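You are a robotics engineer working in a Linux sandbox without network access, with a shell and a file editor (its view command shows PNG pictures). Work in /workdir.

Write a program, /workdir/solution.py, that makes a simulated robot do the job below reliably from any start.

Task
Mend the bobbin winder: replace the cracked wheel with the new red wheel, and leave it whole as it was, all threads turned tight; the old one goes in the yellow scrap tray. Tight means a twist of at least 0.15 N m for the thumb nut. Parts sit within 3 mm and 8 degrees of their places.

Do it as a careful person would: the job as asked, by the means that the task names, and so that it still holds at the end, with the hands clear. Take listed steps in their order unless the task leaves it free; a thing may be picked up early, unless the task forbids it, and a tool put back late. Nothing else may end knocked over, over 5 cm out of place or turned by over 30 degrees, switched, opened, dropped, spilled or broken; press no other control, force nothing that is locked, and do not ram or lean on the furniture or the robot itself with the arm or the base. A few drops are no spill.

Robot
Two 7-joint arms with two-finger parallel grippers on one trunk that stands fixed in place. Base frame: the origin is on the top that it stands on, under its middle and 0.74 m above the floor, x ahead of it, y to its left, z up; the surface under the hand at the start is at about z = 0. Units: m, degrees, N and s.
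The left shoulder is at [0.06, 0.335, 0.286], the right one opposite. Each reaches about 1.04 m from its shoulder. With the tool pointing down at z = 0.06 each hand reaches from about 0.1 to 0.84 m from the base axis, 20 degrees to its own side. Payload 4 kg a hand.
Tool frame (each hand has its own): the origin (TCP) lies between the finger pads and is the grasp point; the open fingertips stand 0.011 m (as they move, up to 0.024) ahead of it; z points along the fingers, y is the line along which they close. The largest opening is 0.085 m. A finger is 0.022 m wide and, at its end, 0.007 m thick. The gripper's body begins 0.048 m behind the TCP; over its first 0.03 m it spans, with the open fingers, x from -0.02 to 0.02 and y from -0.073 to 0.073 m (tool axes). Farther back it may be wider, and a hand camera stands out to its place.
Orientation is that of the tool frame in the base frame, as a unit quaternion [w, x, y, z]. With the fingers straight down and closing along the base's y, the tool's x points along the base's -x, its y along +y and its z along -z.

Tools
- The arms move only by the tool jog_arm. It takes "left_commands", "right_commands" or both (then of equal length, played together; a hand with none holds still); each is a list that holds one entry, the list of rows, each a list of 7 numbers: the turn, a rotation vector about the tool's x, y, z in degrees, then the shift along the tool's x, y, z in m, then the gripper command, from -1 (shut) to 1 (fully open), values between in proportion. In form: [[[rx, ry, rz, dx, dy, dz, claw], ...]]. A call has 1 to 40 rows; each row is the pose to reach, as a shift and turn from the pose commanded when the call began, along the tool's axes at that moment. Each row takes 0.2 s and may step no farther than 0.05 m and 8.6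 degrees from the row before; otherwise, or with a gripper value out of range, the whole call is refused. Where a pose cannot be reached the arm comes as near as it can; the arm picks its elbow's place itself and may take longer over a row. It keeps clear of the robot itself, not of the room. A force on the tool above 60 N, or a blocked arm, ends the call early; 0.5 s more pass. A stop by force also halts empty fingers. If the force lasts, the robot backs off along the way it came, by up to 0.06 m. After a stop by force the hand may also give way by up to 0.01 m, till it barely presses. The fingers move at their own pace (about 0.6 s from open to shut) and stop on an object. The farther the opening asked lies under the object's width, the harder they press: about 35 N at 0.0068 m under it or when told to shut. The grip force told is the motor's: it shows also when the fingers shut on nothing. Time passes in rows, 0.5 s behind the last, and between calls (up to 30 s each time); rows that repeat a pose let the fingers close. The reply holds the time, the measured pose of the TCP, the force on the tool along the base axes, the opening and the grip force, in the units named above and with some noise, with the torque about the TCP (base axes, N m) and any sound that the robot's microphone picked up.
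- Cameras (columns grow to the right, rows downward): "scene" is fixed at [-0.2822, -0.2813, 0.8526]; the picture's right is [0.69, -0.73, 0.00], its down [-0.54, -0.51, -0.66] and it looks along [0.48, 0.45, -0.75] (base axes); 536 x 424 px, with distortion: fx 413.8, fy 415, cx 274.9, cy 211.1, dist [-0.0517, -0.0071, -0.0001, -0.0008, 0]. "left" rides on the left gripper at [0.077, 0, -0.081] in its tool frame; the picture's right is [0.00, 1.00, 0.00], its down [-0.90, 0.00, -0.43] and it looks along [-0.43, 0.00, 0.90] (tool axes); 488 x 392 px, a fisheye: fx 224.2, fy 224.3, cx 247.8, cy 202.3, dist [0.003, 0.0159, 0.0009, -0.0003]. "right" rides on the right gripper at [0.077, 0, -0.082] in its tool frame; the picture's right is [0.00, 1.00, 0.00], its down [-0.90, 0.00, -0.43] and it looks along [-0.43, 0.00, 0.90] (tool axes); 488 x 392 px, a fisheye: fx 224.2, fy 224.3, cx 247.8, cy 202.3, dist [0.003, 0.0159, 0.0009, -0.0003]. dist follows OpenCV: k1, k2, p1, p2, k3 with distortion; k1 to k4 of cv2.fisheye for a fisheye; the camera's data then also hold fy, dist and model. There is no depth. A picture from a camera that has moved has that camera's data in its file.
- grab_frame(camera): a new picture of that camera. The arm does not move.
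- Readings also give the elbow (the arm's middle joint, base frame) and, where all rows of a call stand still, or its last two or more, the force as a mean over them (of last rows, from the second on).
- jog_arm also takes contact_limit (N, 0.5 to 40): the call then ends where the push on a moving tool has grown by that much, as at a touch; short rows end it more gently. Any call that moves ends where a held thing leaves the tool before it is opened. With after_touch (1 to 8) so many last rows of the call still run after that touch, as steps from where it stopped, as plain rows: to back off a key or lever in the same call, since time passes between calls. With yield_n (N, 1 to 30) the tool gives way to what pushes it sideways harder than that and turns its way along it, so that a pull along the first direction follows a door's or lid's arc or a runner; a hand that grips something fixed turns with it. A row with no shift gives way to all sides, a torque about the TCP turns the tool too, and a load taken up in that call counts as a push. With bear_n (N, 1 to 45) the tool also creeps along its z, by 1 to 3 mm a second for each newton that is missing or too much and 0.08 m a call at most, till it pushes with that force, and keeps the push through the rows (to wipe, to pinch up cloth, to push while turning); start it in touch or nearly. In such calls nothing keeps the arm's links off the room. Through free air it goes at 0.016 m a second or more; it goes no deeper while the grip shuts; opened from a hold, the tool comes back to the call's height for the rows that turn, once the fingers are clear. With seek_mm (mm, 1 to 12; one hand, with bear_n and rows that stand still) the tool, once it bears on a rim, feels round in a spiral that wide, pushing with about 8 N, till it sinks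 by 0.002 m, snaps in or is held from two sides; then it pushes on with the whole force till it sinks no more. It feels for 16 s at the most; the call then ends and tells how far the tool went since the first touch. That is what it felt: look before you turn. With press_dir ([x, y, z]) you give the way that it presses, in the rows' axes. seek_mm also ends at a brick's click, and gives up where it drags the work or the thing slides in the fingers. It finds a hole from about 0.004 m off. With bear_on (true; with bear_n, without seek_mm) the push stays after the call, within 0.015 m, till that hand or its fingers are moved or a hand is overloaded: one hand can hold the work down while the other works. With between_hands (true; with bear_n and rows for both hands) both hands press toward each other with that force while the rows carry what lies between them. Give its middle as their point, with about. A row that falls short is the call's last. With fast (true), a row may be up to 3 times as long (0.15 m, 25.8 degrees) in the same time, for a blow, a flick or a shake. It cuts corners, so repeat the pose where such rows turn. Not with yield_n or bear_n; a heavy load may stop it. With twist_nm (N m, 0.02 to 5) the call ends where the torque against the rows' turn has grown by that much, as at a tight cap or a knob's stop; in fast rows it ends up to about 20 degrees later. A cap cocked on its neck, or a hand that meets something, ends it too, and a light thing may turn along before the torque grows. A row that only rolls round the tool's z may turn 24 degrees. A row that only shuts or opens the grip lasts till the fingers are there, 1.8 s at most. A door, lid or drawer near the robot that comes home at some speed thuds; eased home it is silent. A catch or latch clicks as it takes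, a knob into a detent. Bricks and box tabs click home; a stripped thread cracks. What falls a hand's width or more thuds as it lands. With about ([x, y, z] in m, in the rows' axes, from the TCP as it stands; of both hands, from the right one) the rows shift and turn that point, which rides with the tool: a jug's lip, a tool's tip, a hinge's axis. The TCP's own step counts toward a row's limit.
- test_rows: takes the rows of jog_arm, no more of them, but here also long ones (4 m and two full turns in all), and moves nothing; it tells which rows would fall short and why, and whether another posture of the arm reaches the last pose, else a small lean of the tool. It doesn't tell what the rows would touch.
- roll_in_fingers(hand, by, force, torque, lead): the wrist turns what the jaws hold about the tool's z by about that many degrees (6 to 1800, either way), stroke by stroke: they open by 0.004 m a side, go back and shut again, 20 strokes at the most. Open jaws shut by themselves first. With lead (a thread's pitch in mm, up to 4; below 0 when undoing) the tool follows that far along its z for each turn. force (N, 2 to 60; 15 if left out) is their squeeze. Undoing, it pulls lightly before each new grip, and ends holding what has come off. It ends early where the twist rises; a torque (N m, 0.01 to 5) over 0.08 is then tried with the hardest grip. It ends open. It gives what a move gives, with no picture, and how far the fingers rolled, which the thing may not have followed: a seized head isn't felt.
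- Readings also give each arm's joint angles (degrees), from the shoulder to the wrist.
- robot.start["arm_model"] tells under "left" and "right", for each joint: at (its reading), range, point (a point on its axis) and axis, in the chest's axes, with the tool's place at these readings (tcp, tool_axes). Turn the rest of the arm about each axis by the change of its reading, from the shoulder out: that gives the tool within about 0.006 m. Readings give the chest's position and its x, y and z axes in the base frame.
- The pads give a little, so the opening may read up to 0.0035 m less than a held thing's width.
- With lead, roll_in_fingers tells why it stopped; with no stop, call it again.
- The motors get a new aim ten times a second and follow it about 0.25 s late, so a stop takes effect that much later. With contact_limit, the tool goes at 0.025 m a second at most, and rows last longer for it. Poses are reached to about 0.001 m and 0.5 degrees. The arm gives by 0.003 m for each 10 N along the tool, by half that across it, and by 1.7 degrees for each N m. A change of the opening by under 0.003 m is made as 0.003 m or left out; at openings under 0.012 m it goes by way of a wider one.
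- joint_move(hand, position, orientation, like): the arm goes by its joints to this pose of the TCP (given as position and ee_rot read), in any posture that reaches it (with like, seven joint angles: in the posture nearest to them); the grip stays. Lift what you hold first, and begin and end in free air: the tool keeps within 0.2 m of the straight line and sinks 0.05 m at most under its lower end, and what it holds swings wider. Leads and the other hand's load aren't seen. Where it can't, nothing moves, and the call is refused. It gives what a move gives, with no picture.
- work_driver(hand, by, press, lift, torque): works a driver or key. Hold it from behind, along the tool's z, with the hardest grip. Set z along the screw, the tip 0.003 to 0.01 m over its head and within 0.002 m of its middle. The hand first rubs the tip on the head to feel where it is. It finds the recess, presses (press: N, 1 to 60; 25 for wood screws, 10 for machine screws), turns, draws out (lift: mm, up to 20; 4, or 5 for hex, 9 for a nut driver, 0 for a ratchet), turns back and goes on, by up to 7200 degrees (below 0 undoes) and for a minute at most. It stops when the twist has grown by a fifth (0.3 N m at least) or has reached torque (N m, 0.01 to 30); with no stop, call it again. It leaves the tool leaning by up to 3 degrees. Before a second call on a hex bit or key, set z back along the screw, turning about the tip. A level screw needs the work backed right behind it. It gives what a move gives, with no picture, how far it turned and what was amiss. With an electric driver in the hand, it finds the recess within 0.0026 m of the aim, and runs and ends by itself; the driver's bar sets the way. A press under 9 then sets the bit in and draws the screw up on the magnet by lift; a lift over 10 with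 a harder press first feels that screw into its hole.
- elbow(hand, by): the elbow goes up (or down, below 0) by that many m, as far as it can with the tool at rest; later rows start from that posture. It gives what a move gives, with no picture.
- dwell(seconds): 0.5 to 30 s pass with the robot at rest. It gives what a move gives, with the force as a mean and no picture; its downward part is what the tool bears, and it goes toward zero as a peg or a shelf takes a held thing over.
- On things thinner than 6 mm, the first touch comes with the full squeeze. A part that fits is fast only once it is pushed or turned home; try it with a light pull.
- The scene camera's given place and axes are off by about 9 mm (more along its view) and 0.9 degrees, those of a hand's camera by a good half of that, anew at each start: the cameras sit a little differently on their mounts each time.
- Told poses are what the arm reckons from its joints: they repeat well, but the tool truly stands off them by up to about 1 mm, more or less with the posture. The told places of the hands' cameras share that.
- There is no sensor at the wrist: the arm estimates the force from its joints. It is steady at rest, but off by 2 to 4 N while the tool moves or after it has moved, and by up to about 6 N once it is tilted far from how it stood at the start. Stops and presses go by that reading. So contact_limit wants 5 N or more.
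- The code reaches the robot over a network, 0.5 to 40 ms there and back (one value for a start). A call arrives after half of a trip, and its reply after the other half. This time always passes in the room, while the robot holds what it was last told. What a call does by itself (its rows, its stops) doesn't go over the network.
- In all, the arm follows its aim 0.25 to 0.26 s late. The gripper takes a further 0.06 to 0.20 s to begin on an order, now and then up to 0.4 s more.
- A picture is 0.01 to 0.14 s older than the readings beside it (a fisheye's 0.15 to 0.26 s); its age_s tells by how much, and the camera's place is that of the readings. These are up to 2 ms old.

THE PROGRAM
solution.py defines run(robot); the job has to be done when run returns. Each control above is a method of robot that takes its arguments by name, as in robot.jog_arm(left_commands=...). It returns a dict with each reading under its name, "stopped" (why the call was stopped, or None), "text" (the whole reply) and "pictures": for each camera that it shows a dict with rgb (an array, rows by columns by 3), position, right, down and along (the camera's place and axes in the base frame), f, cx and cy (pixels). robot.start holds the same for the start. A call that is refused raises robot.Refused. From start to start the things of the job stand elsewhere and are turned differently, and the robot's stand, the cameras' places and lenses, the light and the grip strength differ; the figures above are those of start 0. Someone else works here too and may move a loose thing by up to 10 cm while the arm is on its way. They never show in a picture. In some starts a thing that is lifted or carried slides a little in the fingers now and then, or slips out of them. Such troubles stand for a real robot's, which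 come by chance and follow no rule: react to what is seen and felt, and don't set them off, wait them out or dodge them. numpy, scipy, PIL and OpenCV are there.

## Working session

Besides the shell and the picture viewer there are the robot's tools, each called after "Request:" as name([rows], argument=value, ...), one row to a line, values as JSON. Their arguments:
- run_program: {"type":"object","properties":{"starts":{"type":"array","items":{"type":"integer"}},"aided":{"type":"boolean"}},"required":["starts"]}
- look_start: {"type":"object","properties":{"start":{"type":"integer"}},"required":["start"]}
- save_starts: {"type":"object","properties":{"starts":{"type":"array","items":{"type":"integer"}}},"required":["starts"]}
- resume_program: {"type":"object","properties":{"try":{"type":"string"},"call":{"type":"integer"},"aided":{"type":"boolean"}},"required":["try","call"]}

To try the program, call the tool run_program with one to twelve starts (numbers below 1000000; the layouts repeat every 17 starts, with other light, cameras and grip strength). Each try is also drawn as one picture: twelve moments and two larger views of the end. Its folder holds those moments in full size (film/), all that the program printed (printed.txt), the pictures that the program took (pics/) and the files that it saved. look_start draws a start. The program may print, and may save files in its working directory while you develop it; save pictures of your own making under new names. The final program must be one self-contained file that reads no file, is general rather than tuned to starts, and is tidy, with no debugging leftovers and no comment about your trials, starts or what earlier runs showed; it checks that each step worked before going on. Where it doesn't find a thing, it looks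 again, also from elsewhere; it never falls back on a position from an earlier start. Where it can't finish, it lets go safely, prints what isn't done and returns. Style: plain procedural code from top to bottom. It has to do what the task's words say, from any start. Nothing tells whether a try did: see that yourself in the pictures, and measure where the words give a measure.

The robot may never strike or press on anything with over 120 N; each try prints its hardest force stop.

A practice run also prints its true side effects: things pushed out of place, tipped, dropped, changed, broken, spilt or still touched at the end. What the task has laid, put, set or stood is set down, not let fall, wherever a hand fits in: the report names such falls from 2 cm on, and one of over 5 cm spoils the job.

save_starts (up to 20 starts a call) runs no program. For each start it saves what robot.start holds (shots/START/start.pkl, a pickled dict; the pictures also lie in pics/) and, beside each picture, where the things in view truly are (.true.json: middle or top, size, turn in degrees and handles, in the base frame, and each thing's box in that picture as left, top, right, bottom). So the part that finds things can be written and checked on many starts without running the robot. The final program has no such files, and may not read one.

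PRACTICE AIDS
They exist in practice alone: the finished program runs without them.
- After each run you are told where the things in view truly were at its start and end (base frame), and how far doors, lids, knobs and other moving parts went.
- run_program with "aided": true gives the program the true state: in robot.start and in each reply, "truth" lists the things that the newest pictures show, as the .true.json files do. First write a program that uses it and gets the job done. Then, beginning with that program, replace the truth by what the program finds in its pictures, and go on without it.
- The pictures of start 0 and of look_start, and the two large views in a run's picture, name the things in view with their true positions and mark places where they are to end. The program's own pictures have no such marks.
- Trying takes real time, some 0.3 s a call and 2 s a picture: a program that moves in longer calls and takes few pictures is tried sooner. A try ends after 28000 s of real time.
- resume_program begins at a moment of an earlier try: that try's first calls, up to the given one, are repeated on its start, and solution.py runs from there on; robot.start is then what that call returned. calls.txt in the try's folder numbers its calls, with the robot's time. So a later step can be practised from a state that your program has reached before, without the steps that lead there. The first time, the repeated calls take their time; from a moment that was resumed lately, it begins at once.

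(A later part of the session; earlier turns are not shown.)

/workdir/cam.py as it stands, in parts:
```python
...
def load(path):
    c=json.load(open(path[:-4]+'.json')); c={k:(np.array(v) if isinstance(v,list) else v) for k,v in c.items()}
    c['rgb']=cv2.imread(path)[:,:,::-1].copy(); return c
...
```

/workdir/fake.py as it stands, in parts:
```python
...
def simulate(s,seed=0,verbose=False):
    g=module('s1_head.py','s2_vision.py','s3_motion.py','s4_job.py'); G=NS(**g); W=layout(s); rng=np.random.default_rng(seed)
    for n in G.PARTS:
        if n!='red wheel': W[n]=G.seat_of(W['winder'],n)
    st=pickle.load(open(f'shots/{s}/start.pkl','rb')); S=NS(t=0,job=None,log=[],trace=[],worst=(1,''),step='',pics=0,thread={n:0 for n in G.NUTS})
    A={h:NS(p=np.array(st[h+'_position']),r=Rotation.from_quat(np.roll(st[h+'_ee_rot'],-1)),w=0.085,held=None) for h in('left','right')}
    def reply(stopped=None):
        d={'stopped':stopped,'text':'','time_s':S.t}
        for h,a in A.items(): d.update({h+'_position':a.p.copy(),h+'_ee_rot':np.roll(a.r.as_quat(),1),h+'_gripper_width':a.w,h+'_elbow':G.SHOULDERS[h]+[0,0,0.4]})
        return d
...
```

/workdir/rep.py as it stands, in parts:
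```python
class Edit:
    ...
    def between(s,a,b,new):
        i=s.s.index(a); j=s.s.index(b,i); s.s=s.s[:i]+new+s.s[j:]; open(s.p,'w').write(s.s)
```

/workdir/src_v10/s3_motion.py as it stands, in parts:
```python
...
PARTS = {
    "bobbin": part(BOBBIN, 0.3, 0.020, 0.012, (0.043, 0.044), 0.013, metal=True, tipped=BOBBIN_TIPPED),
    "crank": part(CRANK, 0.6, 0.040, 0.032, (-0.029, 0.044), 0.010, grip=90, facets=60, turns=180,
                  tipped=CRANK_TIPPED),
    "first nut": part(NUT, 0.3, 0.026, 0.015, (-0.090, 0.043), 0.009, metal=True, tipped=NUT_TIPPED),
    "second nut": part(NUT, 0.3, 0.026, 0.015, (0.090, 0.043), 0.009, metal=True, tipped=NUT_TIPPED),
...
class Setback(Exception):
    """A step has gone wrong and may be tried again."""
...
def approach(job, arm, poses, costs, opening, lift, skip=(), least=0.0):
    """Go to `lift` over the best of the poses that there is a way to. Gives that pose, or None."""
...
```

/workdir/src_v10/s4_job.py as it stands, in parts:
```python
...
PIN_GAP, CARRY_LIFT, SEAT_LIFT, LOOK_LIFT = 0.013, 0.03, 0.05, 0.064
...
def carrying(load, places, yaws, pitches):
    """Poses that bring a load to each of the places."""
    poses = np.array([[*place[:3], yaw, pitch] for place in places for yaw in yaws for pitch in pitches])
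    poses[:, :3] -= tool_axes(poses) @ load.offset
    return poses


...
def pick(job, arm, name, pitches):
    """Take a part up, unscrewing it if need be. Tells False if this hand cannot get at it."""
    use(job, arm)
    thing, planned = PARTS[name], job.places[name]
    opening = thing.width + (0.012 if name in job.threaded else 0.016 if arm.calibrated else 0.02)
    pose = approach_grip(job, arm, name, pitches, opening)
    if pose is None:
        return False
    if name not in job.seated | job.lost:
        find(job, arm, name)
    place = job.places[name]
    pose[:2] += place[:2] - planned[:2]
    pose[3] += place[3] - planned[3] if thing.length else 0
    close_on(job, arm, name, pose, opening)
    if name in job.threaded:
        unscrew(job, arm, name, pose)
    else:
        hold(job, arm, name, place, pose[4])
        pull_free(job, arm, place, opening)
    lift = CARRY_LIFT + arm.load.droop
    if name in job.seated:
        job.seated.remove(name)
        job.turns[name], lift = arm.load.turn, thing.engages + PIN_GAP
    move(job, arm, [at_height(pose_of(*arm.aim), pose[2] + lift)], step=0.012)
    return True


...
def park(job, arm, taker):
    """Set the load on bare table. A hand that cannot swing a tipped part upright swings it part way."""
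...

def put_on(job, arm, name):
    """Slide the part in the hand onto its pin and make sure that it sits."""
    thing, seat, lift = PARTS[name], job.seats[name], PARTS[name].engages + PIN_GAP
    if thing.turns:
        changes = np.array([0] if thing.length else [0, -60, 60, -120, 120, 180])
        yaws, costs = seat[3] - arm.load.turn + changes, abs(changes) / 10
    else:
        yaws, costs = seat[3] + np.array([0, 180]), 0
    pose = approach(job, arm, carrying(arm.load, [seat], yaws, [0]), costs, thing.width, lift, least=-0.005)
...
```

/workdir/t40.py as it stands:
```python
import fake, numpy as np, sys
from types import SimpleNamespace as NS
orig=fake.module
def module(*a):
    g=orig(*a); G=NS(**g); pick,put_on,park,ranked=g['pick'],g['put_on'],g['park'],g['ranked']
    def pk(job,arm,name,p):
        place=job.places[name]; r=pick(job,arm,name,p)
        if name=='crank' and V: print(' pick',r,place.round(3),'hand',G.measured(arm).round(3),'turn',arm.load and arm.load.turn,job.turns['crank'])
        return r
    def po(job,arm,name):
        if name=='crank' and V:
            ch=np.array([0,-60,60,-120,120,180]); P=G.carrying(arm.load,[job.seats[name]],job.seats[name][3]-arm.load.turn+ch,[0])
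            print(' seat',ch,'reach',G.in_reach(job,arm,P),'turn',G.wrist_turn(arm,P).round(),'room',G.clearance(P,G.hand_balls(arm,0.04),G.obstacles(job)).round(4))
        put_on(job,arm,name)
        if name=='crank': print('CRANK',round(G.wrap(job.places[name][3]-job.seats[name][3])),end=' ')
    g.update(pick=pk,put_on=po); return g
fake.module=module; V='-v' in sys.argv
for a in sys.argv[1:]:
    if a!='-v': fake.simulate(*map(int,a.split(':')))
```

View /workdir/v/crank_042.png

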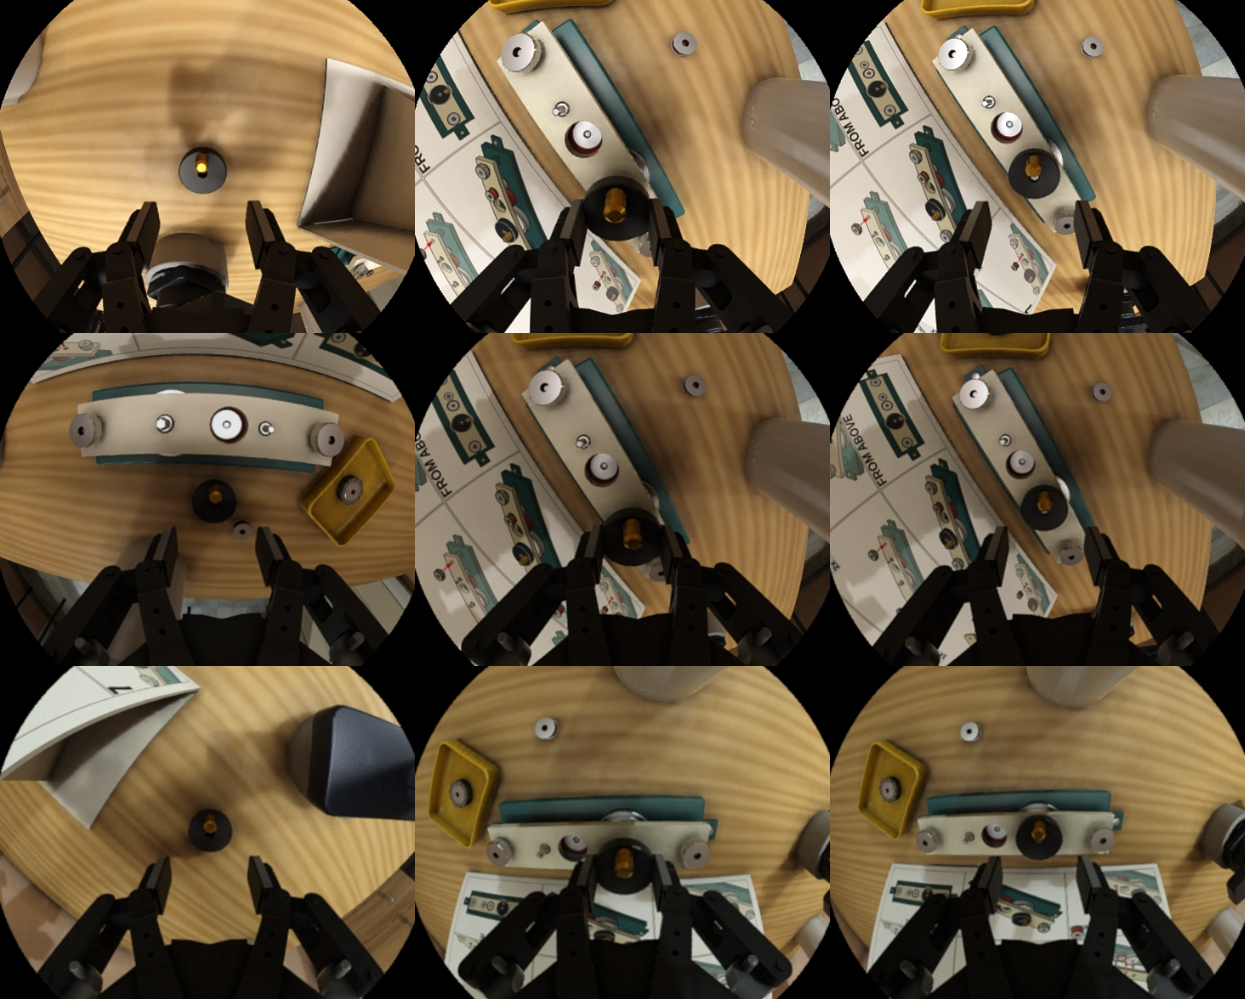

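```bash
cd /workdir && cat > /tmp/e4.py <<'E'
from rep import Edit
e=Edit('s4_job.py')
e.between('def put_on(job, arm, name):','''    if pose is None:
        park(job, arm, arm)
        raise Setback(f"the seat of''','''def approach_seat(job, arm, lift):
    """Go to `lift` over the seat of the part in the hand, with the part turned as it was at first.
    Gives the pose, or None. A long swing of the wrist may take two goes, by way of another of the
    crank's flats; only as a last resort does the crank stay at that one."""
    thing, seat = PARTS[arm.load.name], job.seats[arm.load.name]
    if thing.turns:
        changes = np.array([0] if thing.length else [0, -60, 60, -120, 120, 180])
        yaws, costs = seat[3] - arm.load.turn + changes, abs(changes) / 10
    else:
        yaws, costs = seat[3] + np.array([0, 180]), 0
    for _ in range(2):
        pose = approach(job, arm, carrying(arm.load, [seat], yaws, [0]), costs, thing.width, lift, least=-0.005)
        if pose is None or not thing.turns or pose[3] == yaws[0]:
            return pose
    return pose if job.setbacks > 4 else None


def put_on(job, arm, name):
    """Slide the part in the hand onto its pin and make sure that it sits."""
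    thing, seat, lift = PARTS[name], job.seats[name], PARTS[name].engages + PIN_GAP
    pose = approach_seat(job, arm, lift)
''')
E
PYTHONPATH=. python3 /tmp/e4.py; sed -n '/^def approach_seat/,/^def in_tray/p' src/s4_job.py | head -32; ls runs/042_start3044/pics | grep png | tr '\n' ' '; echo; awk '{print $4}' runs/042_start3044/calls.txt | sort | uniq -c; awk '$2>355 && $2<720 {k=$4; if(k!=p){if(p)printf "%s×%d@%s ",substr(p,1,4),n,t; n=0; t=$2} n++; p=k}' runs/042_start3044/calls.txt | fold -w 220
```

```text
def approach_seat(job, arm, lift):
    """Go to `lift` over the seat of the part in the hand, with the part turned as it was at first.
    Gives the pose, or None. A long swing of the wrist may take two goes, by way of another of the
    crank's flats; only as a last resort does the crank stay at that one."""
    thing, seat = PARTS[arm.load.name], job.seats[arm.load.name]
    if thing.turns:
        changes = np.array([0] if thing.length else [0, -60, 60, -120, 120, 180])
        yaws, costs = seat[3] - arm.load.turn + changes, abs(changes) / 10
    else:
        yaws, costs = seat[3] + np.array([0, 180]), 0
    for _ in range(2):
        pose = approach(job, arm, carrying(arm.load, [seat], yaws, [0]), costs, thing.width, lift, least=-0.005)
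        if pose is None or not thing.turns or pose[3] == yaws[0]:
            return pose
    return pose if job.setbacks > 4 else None


def put_on(job, arm, name):
    """Slide the part in the hand onto its pin and make sure that it sits."""
    thing, seat, lift = PARTS[name], job.seats[name], PARTS[name].engages + PIN_GAP
    pose = approach_seat(job, arm, lift)
    if pose is None:
        park(job, arm, arm)
        raise Setback(f"the seat of the {name} is out of reach")
    facing = pose[3] + arm.load.turn
    for twist in (0, 20, -20) if name == "crank" else (0, 0, 0):
        check_hold(arm)
        yaw = facing - arm.load.turn if thing.turns else pose[3]
        pose = carrying(arm.load, [seat], [yaw + twist], [0])[0]
        short = push_home(job, arm, pose, thing.engages)
        if short < min(0.006, thing.engages - 0.005):
            break
000_left.png 000_right.png 000_scene.png 009_left.png 014_left.png 019_left.png 024_left.png 027_left.png 032_left.png 036_left.png 224_right.png 233_right.png 237_right.png 247_left.png 251_left.png 254_left.png 260_right.png 269_left.png 273_left.png 276_left.png 280_left.png 284_left.png 287_left.png 293_left.png 298_left.png 303_left.png 309_left.png 312_left.png 315_left.png 320_left.png 325_left.png 329_left.png 336_left.png 340_left.png 343_left.png 352_left.png 356_left.png 360_left.png 367_left.png 371_left.png 374_left.png 400_left.png 403_left.png 406_left.png 410_left.png 414_left.png 417_left.png 423_left.png 427_left.png 431_left.png 439_left.png 443_left.png 446_left.png 451_left.png 455_left.png 459_left.png 466_left.png 472_left.png 476_left.png 482_left.png 486_left.png 490_left.png 494_left.png 498_left.png 502_left.png 517_right.png 521_right.png 526_left.png 538_left.png 544_left.png 551_left.png 560_left.png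 565_left.png 568_left.png 578_left.png 633_left.png 643_left.png 709_left.png 717_left.png 722_left.png 726_left.png 734_left.png 739_left.png 
     12 elbow
     80 grab_frame
    480 jog_arm
      7 roll_in_fingers
    104 test_rows
jog_×3@356.3 test×1@360.8 jog_×5@362.1 test×1@370.6 jog_×2@373.1 test×1@375.3 jog_×1@379.4 grab×1@379.4 jog_×4@380.5 test×1@385.2 jog_×2@387.1 grab×1@388.7 jog_×3@392.6 grab×1@395.1 jog_×1@396.4 test×1@396.6 jog_×1@399.7
 test×1@399.8 jog_×4@401.3 grab×1@405.9 test×1@406.1 jog_×2@407.3 grab×1@408.6 test×1@408.7 jog_×1@409.8 grab×1@409.8 test×1@410.0 jog_×2@412.4 test×1@414.8 jog_×1@418.1 grab×1@418.1 jog_×1@419.3 test×1@419.4 jog_×1@422.
5 test×1@422.7 jog_×3@424.4 grab×1@427.8 test×1@428.0 jog_×2@429.2 grab×1@430.5 test×1@430.7 jog_×1@431.8 grab×1@431.8 test×1@432.8 jog_×2@434.0 grab×1@435.1 test×1@435.3 jog_×2@436.5 grab×1@437.7 test×1@437.8 jog_×1@439
.1 grab×1@439.2 test×1@439.9 jog_×4@442.0 grab×1@446.8 test×1@446.9 jog_×2@448.8 grab×1@450.7 test×1@450.8 jog_×2@452.5 elbo×1@456.3 grab×1@456.3 test×1@456.9 jog_×4@458.2 grab×1@462.4 test×1@462.6 jog_×1@464.1 grab×1@46
4.1 test×1@464.2 jog_×1@465.7 grab×1@465.7 test×1@466.4 jog_×3@468.1 grab×1@471.6 test×1@471.7 jog_×2@473.6 grab×1@475.5 test×1@475.6 jog_×2@477.5 grab×1@479.5 test×1@480.0 jog_×5@481.5 grab×1@487.6 test×1@487.7 jog_×2@4
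89.1 grab×1@490.4 test×1@490.5 jog_×1@491.9 grab×1@491.9 test×1@492.6 jog_×2@494.1 elbo×1@496.7 jog_×1@498.2 elbo×1@499.4 jog_×1@500.9 grab×1@500.9 test×1@501.0 jog_×2@502.9 grab×1@504.9 test×1@505.0 jog_×2@506.9 grab×1@
508.8 test×1@509.3 jog_×5@510.7 grab×1@516.2 test×1@516.4 jog_×2@517.7 grab×1@518.8 test×1@519.0 jog_×1@520.2 grab×1@520.2 test×1@520.9 jog_×2@523.0 test×1@525.3 jog_×6@528.5 test×1@538.0 jog_×5@539.5 test×1@547.3 jog_×2
@549.8 test×1@552.0 jog_×3@553.5 grab×1@557.8 test×1@558.0 jog_×1@559.5 grab×1@559.5 test×1@559.7 jog_×1@560.8 grab×1@560.8 test×1@561.7 jog_×2@563.5 grab×1@564.7 test×1@564.8 jog_×2@566.1 grab×1@567.2 test×1@567.4 jog_×
1@568.5 grab×1@568.5 test×1@569.0 jog_×4@570.3 grab×1@574.4 test×1@574.5 jog_×2@576.4 grab×1@578.1 test×1@578.2 jog_×2@579.9 grab×1@581.8 test×1@582.3 jog_×5@583.6 grab×1@589.7 test×1@589.9 jog_×2@591.1 grab×1@593.0 test
×1@593.2 jog_×1@594.3 grab×1@594.3 test×1@594.9 jog_×3@596.4 grab×1@599.4 test×1@599.5 jog_×2@601.2 grab×1@603.0 test×1@603.1 jog_×2@605.0 grab×1@606.9 test×1@607.4 jog_×5@608.9 grab×1@615.3 test×1@615.4 jog_×3@616.8 gra
b×1@619.5 test×1@619.7 jog_×2@621.0 grab×1@622.3 test×1@622.8 jog_×4@624.4 grab×1@628.9 test×1@629.0 jog_×2@630.7 grab×1@632.4 test×1@632.5 jog_×2@634.4 grab×1@636.3 test×1@636.8 jog_×2@638.9 grab×1@641.0 test×1@641.1 jo
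g_×2@642.4 grab×1@643.8 test×1@643.9 jog_×2@645.0 grab×1@646.2 test×1@646.8 jog_×2@649.1 test×1@651.2 jog_×6@653.8 test×1@661.8 jog_×2@663.1 grab×1@664.5 jog_×3@668.5 grab×1@670.9 test×1@671.0 jog_×1@674.3 test×1@674.4 j
og_×1@679.1 grab×1@679.1 jog_×4@680.2 test×1@685.3 jog_×1@687.5 elbo×1@688.6 jog_×3@690.3 grab×1@694.1 jog_×5@695.0 grab×1@707.1 test×1@707.2 jog_×1@709.5 elbo×1@710.7 jog_×1@712.4 elbo×1@713.5 jog_×1@714.8 grab×1@714.8 
```

View /workdir/runs/042_start3044/film.png

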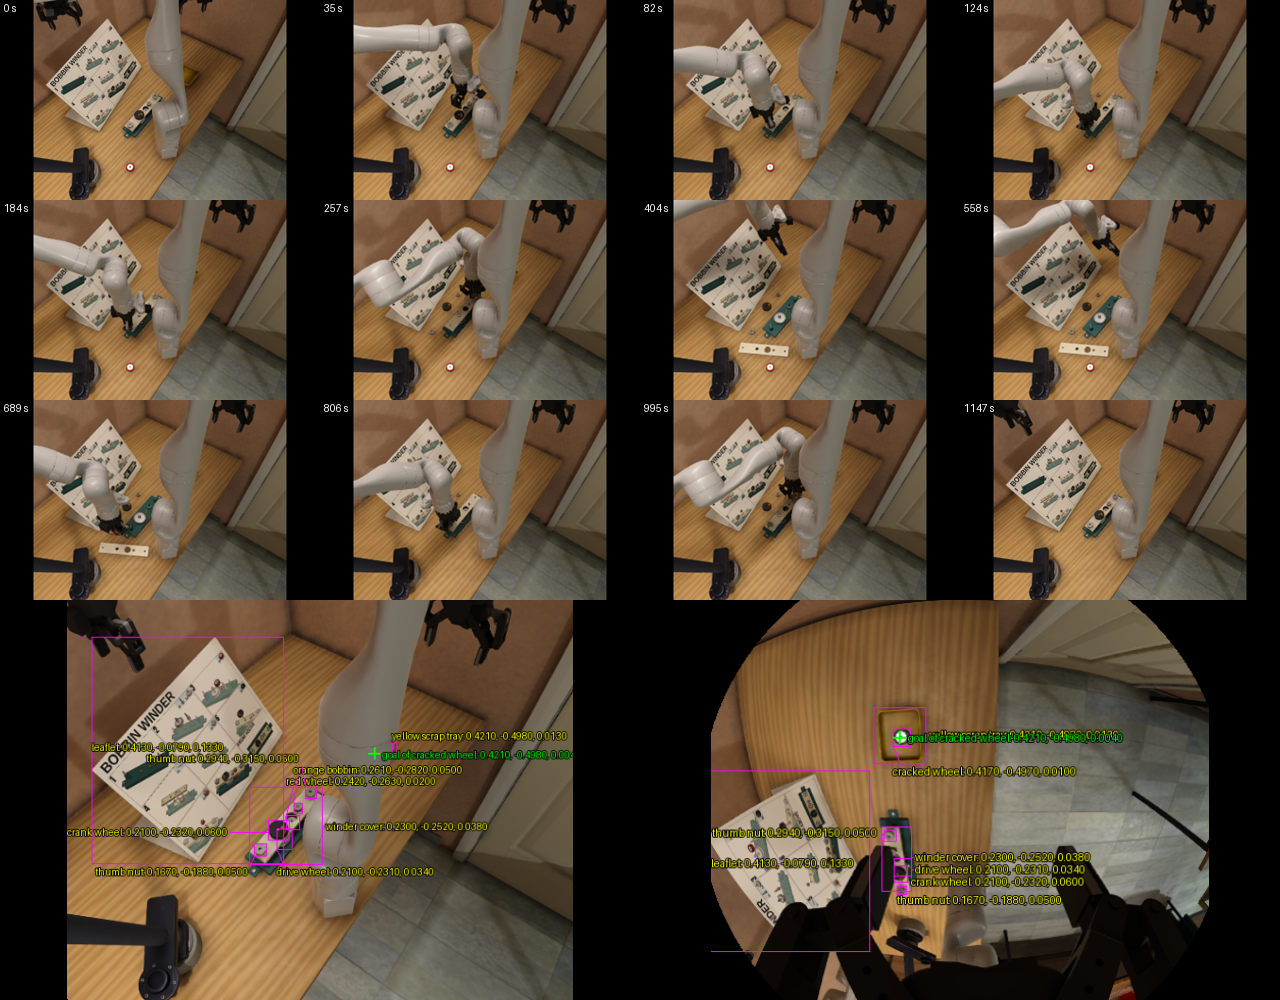

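```bash
cd /workdir && md5sum solution.py final_v10.py && diff -r src src_v10; timeout 200 python3 t40.py 16 3 | cut -c1-150
```

```text
ab91f8b49d2e18d475e48ccd373bd817  solution.py
ab91f8b49d2e18d475e48ccd373bd817  final_v10.py
diff -r src/s4_job.py src_v10/s4_job.py
729,733c729,731
< def approach_seat(job, arm, lift):
<     """Go to `lift` over the seat of the part in the hand, with the part turned as it was at first.
<     Gives the pose, or None. A long swing of the wrist may take two goes, by way of another of the
<     crank's flats; only as a last resort does the crank stay at that one."""
<     thing, seat = PARTS[arm.load.name], job.seats[arm.load.name]
---
> def put_on(job, arm, name):
>     """Slide the part in the hand onto its pin and make sure that it sits."""
>     thing, seat, lift = PARTS[name], job.seats[name], PARTS[name].engages + PIN_GAP
739,749c737
<     for _ in range(2):
<         pose = approach(job, arm, carrying(arm.load, [seat], yaws, [0]), costs, thing.width, lift, least=-0.005)
<         if pose is None or not thing.turns or pose[3] == yaws[0]:
<             return pose
<     return pose if job.setbacks > 4 else None
< 
< 
< def put_on(job, arm, name):
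<     """Slide the part in the hand onto its pin and make sure that it sits."""
<     thing, seat, lift = PARTS[name], job.seats[name], PARTS[name].engages + PIN_GAP
<     pose = approach_seat(job, arm, lift)
---
>     pose = approach(job, arm, carrying(arm.load, [seat], yaws, [0]), costs, thing.width, lift, least=-0.005)
CRANK 0 16 0 OK t 667 cpu 3/7 pics 19 gap (0.0018, 'scrap', [0.309, -0.403, 0.029, -75.0, 14.0]) downs ['lbob', 'lcra', 'lfir', 'lsec', 'lcov', 'lcra'
     no route 150 left [ 0.294 -0.316  0.092  4.809  0.   ] [ 0.125  0.078  0.062 15.     0.   ]
     no route 450 left [ 0.294 -0.316  0.092  4.809  0.   ] [ 0.125  0.078  0.062 15.     0.   ]
     no route 150 left [ 0.294 -0.316  0.092  4.809  0.   ] [  0.14    0.078   0.062 255.      0.   ]
CRANK 0 3 0 OK t 623 cpu 3/7 pics 19 gap (0.0022, 'scrap', [0.147, -0.136, 0.029, 45.0, -7.0]) downs ['rbob', 'rcra', 'rfir', 'rsec', 'rcov', 'rcra']
```

```bash
cd /workdir && sed -n 720,790p src/s4_job.py; grep -n "def approach" -A48 src/s4_job.py | sed -n 1,60p; ./build.sh final; awk 'length>120' solution.py | wc -l; cp solution.py final_v11.py; rm -rf src_v11; cp -r src src_v11; md5sum solution.py
```

```text
            seek(job, arm, 7)
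            if attempt and arm.position[2] > before - 0.001:
                break
        if arm.position[2] < pose[2] + 0.002:
            break
        here = measured(arm)
    return arm.position[2] - pose[2]


def approach_seat(job, arm, lift):
    """Go to `lift` over the seat of the part in the hand, with the part turned as it was at first.
    Gives the pose, or None. A long swing of the wrist may take two goes, by way of another of the
    crank's flats; only as a last resort does the crank stay at that one."""
    thing, seat = PARTS[arm.load.name], job.seats[arm.load.name]
    if thing.turns:
        changes = np.array([0] if thing.length else [0, -60, 60, -120, 120, 180])
        yaws, costs = seat[3] - arm.load.turn + changes, abs(changes) / 10
    else:
        yaws, costs = seat[3] + np.array([0, 180]), 0
    for _ in range(2):
        pose = approach(job, arm, carrying(arm.load, [seat], yaws, [0]), costs, thing.width, lift, least=-0.005)
        if pose is None or not thing.turns or pose[3] == yaws[0]:
            return pose
    return pose if job.setbacks > 4 else None


def put_on(job, arm, name):
    """Slide the part in the hand onto its pin and make sure that it sits."""
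    thing, seat, lift = PARTS[name], job.seats[name], PARTS[name].engages + PIN_GAP
    pose = approach_seat(job, arm, lift)
    if pose is None:
        park(job, arm, arm)
        raise Setback(f"the seat of the {name} is out of reach")
    facing = pose[3] + arm.load.turn
    for twist in (0, 20, -20) if name == "crank" else (0, 0, 0):
        check_hold(arm)
        yaw = facing - arm.load.turn if thing.turns else pose[3]
        pose = carrying(arm.load, [seat], [yaw + twist], [0])[0]
        short = push_home(job, arm, pose, thing.engages)
        if short < min(0.006, thing.engages - 0.005):
            break
        feel(job, arm, measured(arm), at_height(measured(arm), pose[2] + thing.engages + 0.004), 16, 0.003)
        move(job, arm, [raised(pose, lift)], step=0.015)
    else:
        park(job, arm, arm)
        raise Setback(f"the {name} did not go onto its pin")
    if twist:
        back_and_centred = yaw + twist * np.array([*np.linspace(0.8, -0.4, 7), -0.2, 0])
        follow(job, arm, carrying(arm.load, [load_place(arm)], back_and_centred, [0]), free=False)
    let_go(job, arm, thing.width + 0.014, np.array([*seat[:3], facing]))
    move(job, arm, [raised(pose, SEAT_LIFT)], step=0.015)
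    place, margin = sight(look(arm), name, job.places[name], 0.006)
    off = apart(place, seat)
    if (margin > 0.1 and off > 0.0035) if short < 0.002 else (margin < 0 or off > 0.0015):
        raise astray(job, name, "does not sit right")
    job.seated.add(name)


def in_tray(job, name):
    return beside(job.places[name], blocks_of("tray", job.places["tray"])[:1])[0] < -0.01


def put_in_tray(job, arm):
    """Set the wheel in the hand down in the tray. Tells False if this hand cannot reach it."""
    load, planned = arm.load, job.places["tray"]
    places = placed(planned, grid([0, -0.012, 0.012, -0.022, 0.022], [0, -0.012, 0.012], [TRAY_FLOOR]))
    poses = carrying(load, places, ALL_YAWS, load.pitch + np.array([0, -7, 7, -14, 14, -21, 21]))
    poses[:, 2] += 0.017 * abs(np.sin(np.radians(poses[:, 4] - load.pitch)))
    room = clearance(poses, hand_balls(arm, 0.044), blocks_of("tray", planned)[1:])
    poses, room = poses[room > 0.004], room[room > 0.004]
    costs = abs(poses[:, 4] - load.pitch) / 10 - 200 * np.minimum(room, 0.014)
314:def approach_grip(job, arm, name, pitches, opening):
315-    """Go over the best grip on a part. Gives its pose, or None. Where no proper grip fits a small
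316-    part that has gone astray, any grip will do to get it into the open."""
317-    thing, place, tilt = PARTS[name], job.places[name], job.tilts.get(name, 0)
318-    shares, facets = grip_shares(job, name), thing.facets
319-    if name in job.seated:
320-        pitches, shares = [0], shares[:1]
321-    elif tilt and not thing.length:
322-        pitches = ALL_PITCHES
323-    if 0 < tilt < 180 or (name in job.seated and name not in NUTS):
324-        facets = 180
325-    turns = ALL_YAWS if name in job.lost and not thing.length else ALL_YAWS[ALL_YAWS % facets == 0]
326-    turn, _, share = grid(turns, pitches, shares).T
327-    yaws = place[3] - (0 if tilt else job.turns[name]) + turns
328-    poses = grip_poses(place, thing.width, yaws, pitches, shares * thing.shape.radius)
329-    costs = 2 * abs(share) + 25 * (turn % facets > 0)
330-    if tilt and thing.length:
331-        poses, costs = edgewise_grips(job, arm, poses, costs, tilt)
332-    elif tilt:
333-        wanted = righting_pitch(poses, place, tilt)
334-        swing = np.clip(wanted, *PITCH_RANGE)
335-        costs += (swing / 30) ** 2 + abs(wanted - swing) / 6
336-    elif thing.turns and name not in job.seated:
337-        costs += abs(wrap(turn)) / 30
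338-    return approach(job, arm, poses, costs, opening, SEAT_LIFT if name in job.seated else LOOK_LIFT, [name], -0.002)
339-
340-
341-def held_square(arm, name):
342-    return abs(arm.width - PARTS[name].width) < 0.004
343-
344-
345-def feel_down(job, arm, pose):
346-    for _ in range(2):
347-        if arm.position[2] > pose[2] + 0.003:
348-            feel(job, arm, at_height(pose, min(arm.position[2], pose[2] + 0.003)), pose, 8)
349-
350-
351-def close_on(job, arm, name, pose, opening):
352-    """Feel down round a part and grip it. Fingers that land on a neighbour try a step to each side."""
353-    move(job, arm, [raised(pose, 0.025)])
354-    feel_down(job, arm, pose)
355-    for step in (0.005, -0.005, 0):
356-        if name in job.lost and arm.position[2] > pose[2] + 0.003:
357-            over, aside = raised(measured(arm), 0.004), pose + [*(step * heading(pose[3])), 0, 0, 0]
358-            feel(job, arm, over, at_height(aside, over[2]), 8, 0.003)
359-            feel_down(job, arm, aside)
360-    if pose[2] + 0.003 < arm.position[2] < pose[2] + 0.006:
361-        move(job, arm, [raised(measured(arm), 0.001)])
362-    if arm.position[2] < pose[2] + 0.007:
--
729:def approach_seat(job, arm, lift):
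730-    """Go to `lift` over the seat of the part in the hand, with the part turned as it was at first.
731-    Gives the pose, or None. A long swing of the wrist may take two goes, by way of another of the
732-    crank's flats; only as a last resort does the crank stay at that one."""
733-    thing, seat = PARTS[arm.load.name], job.seats[arm.load.name]
734-    if thing.turns:
735-        changes = np.array([0] if thing.length else [0, -60, 60, -120, 120, 180])
736-        yaws, costs = seat[3] - arm.load.turn + changes, abs(changes) / 10
737-    else:
738-        yaws, costs = seat[3] + np.array([0, 180]), 0
1667 solution.py
0
3c5df4d4a416a77b1e906be11191e06a  solution.py
```

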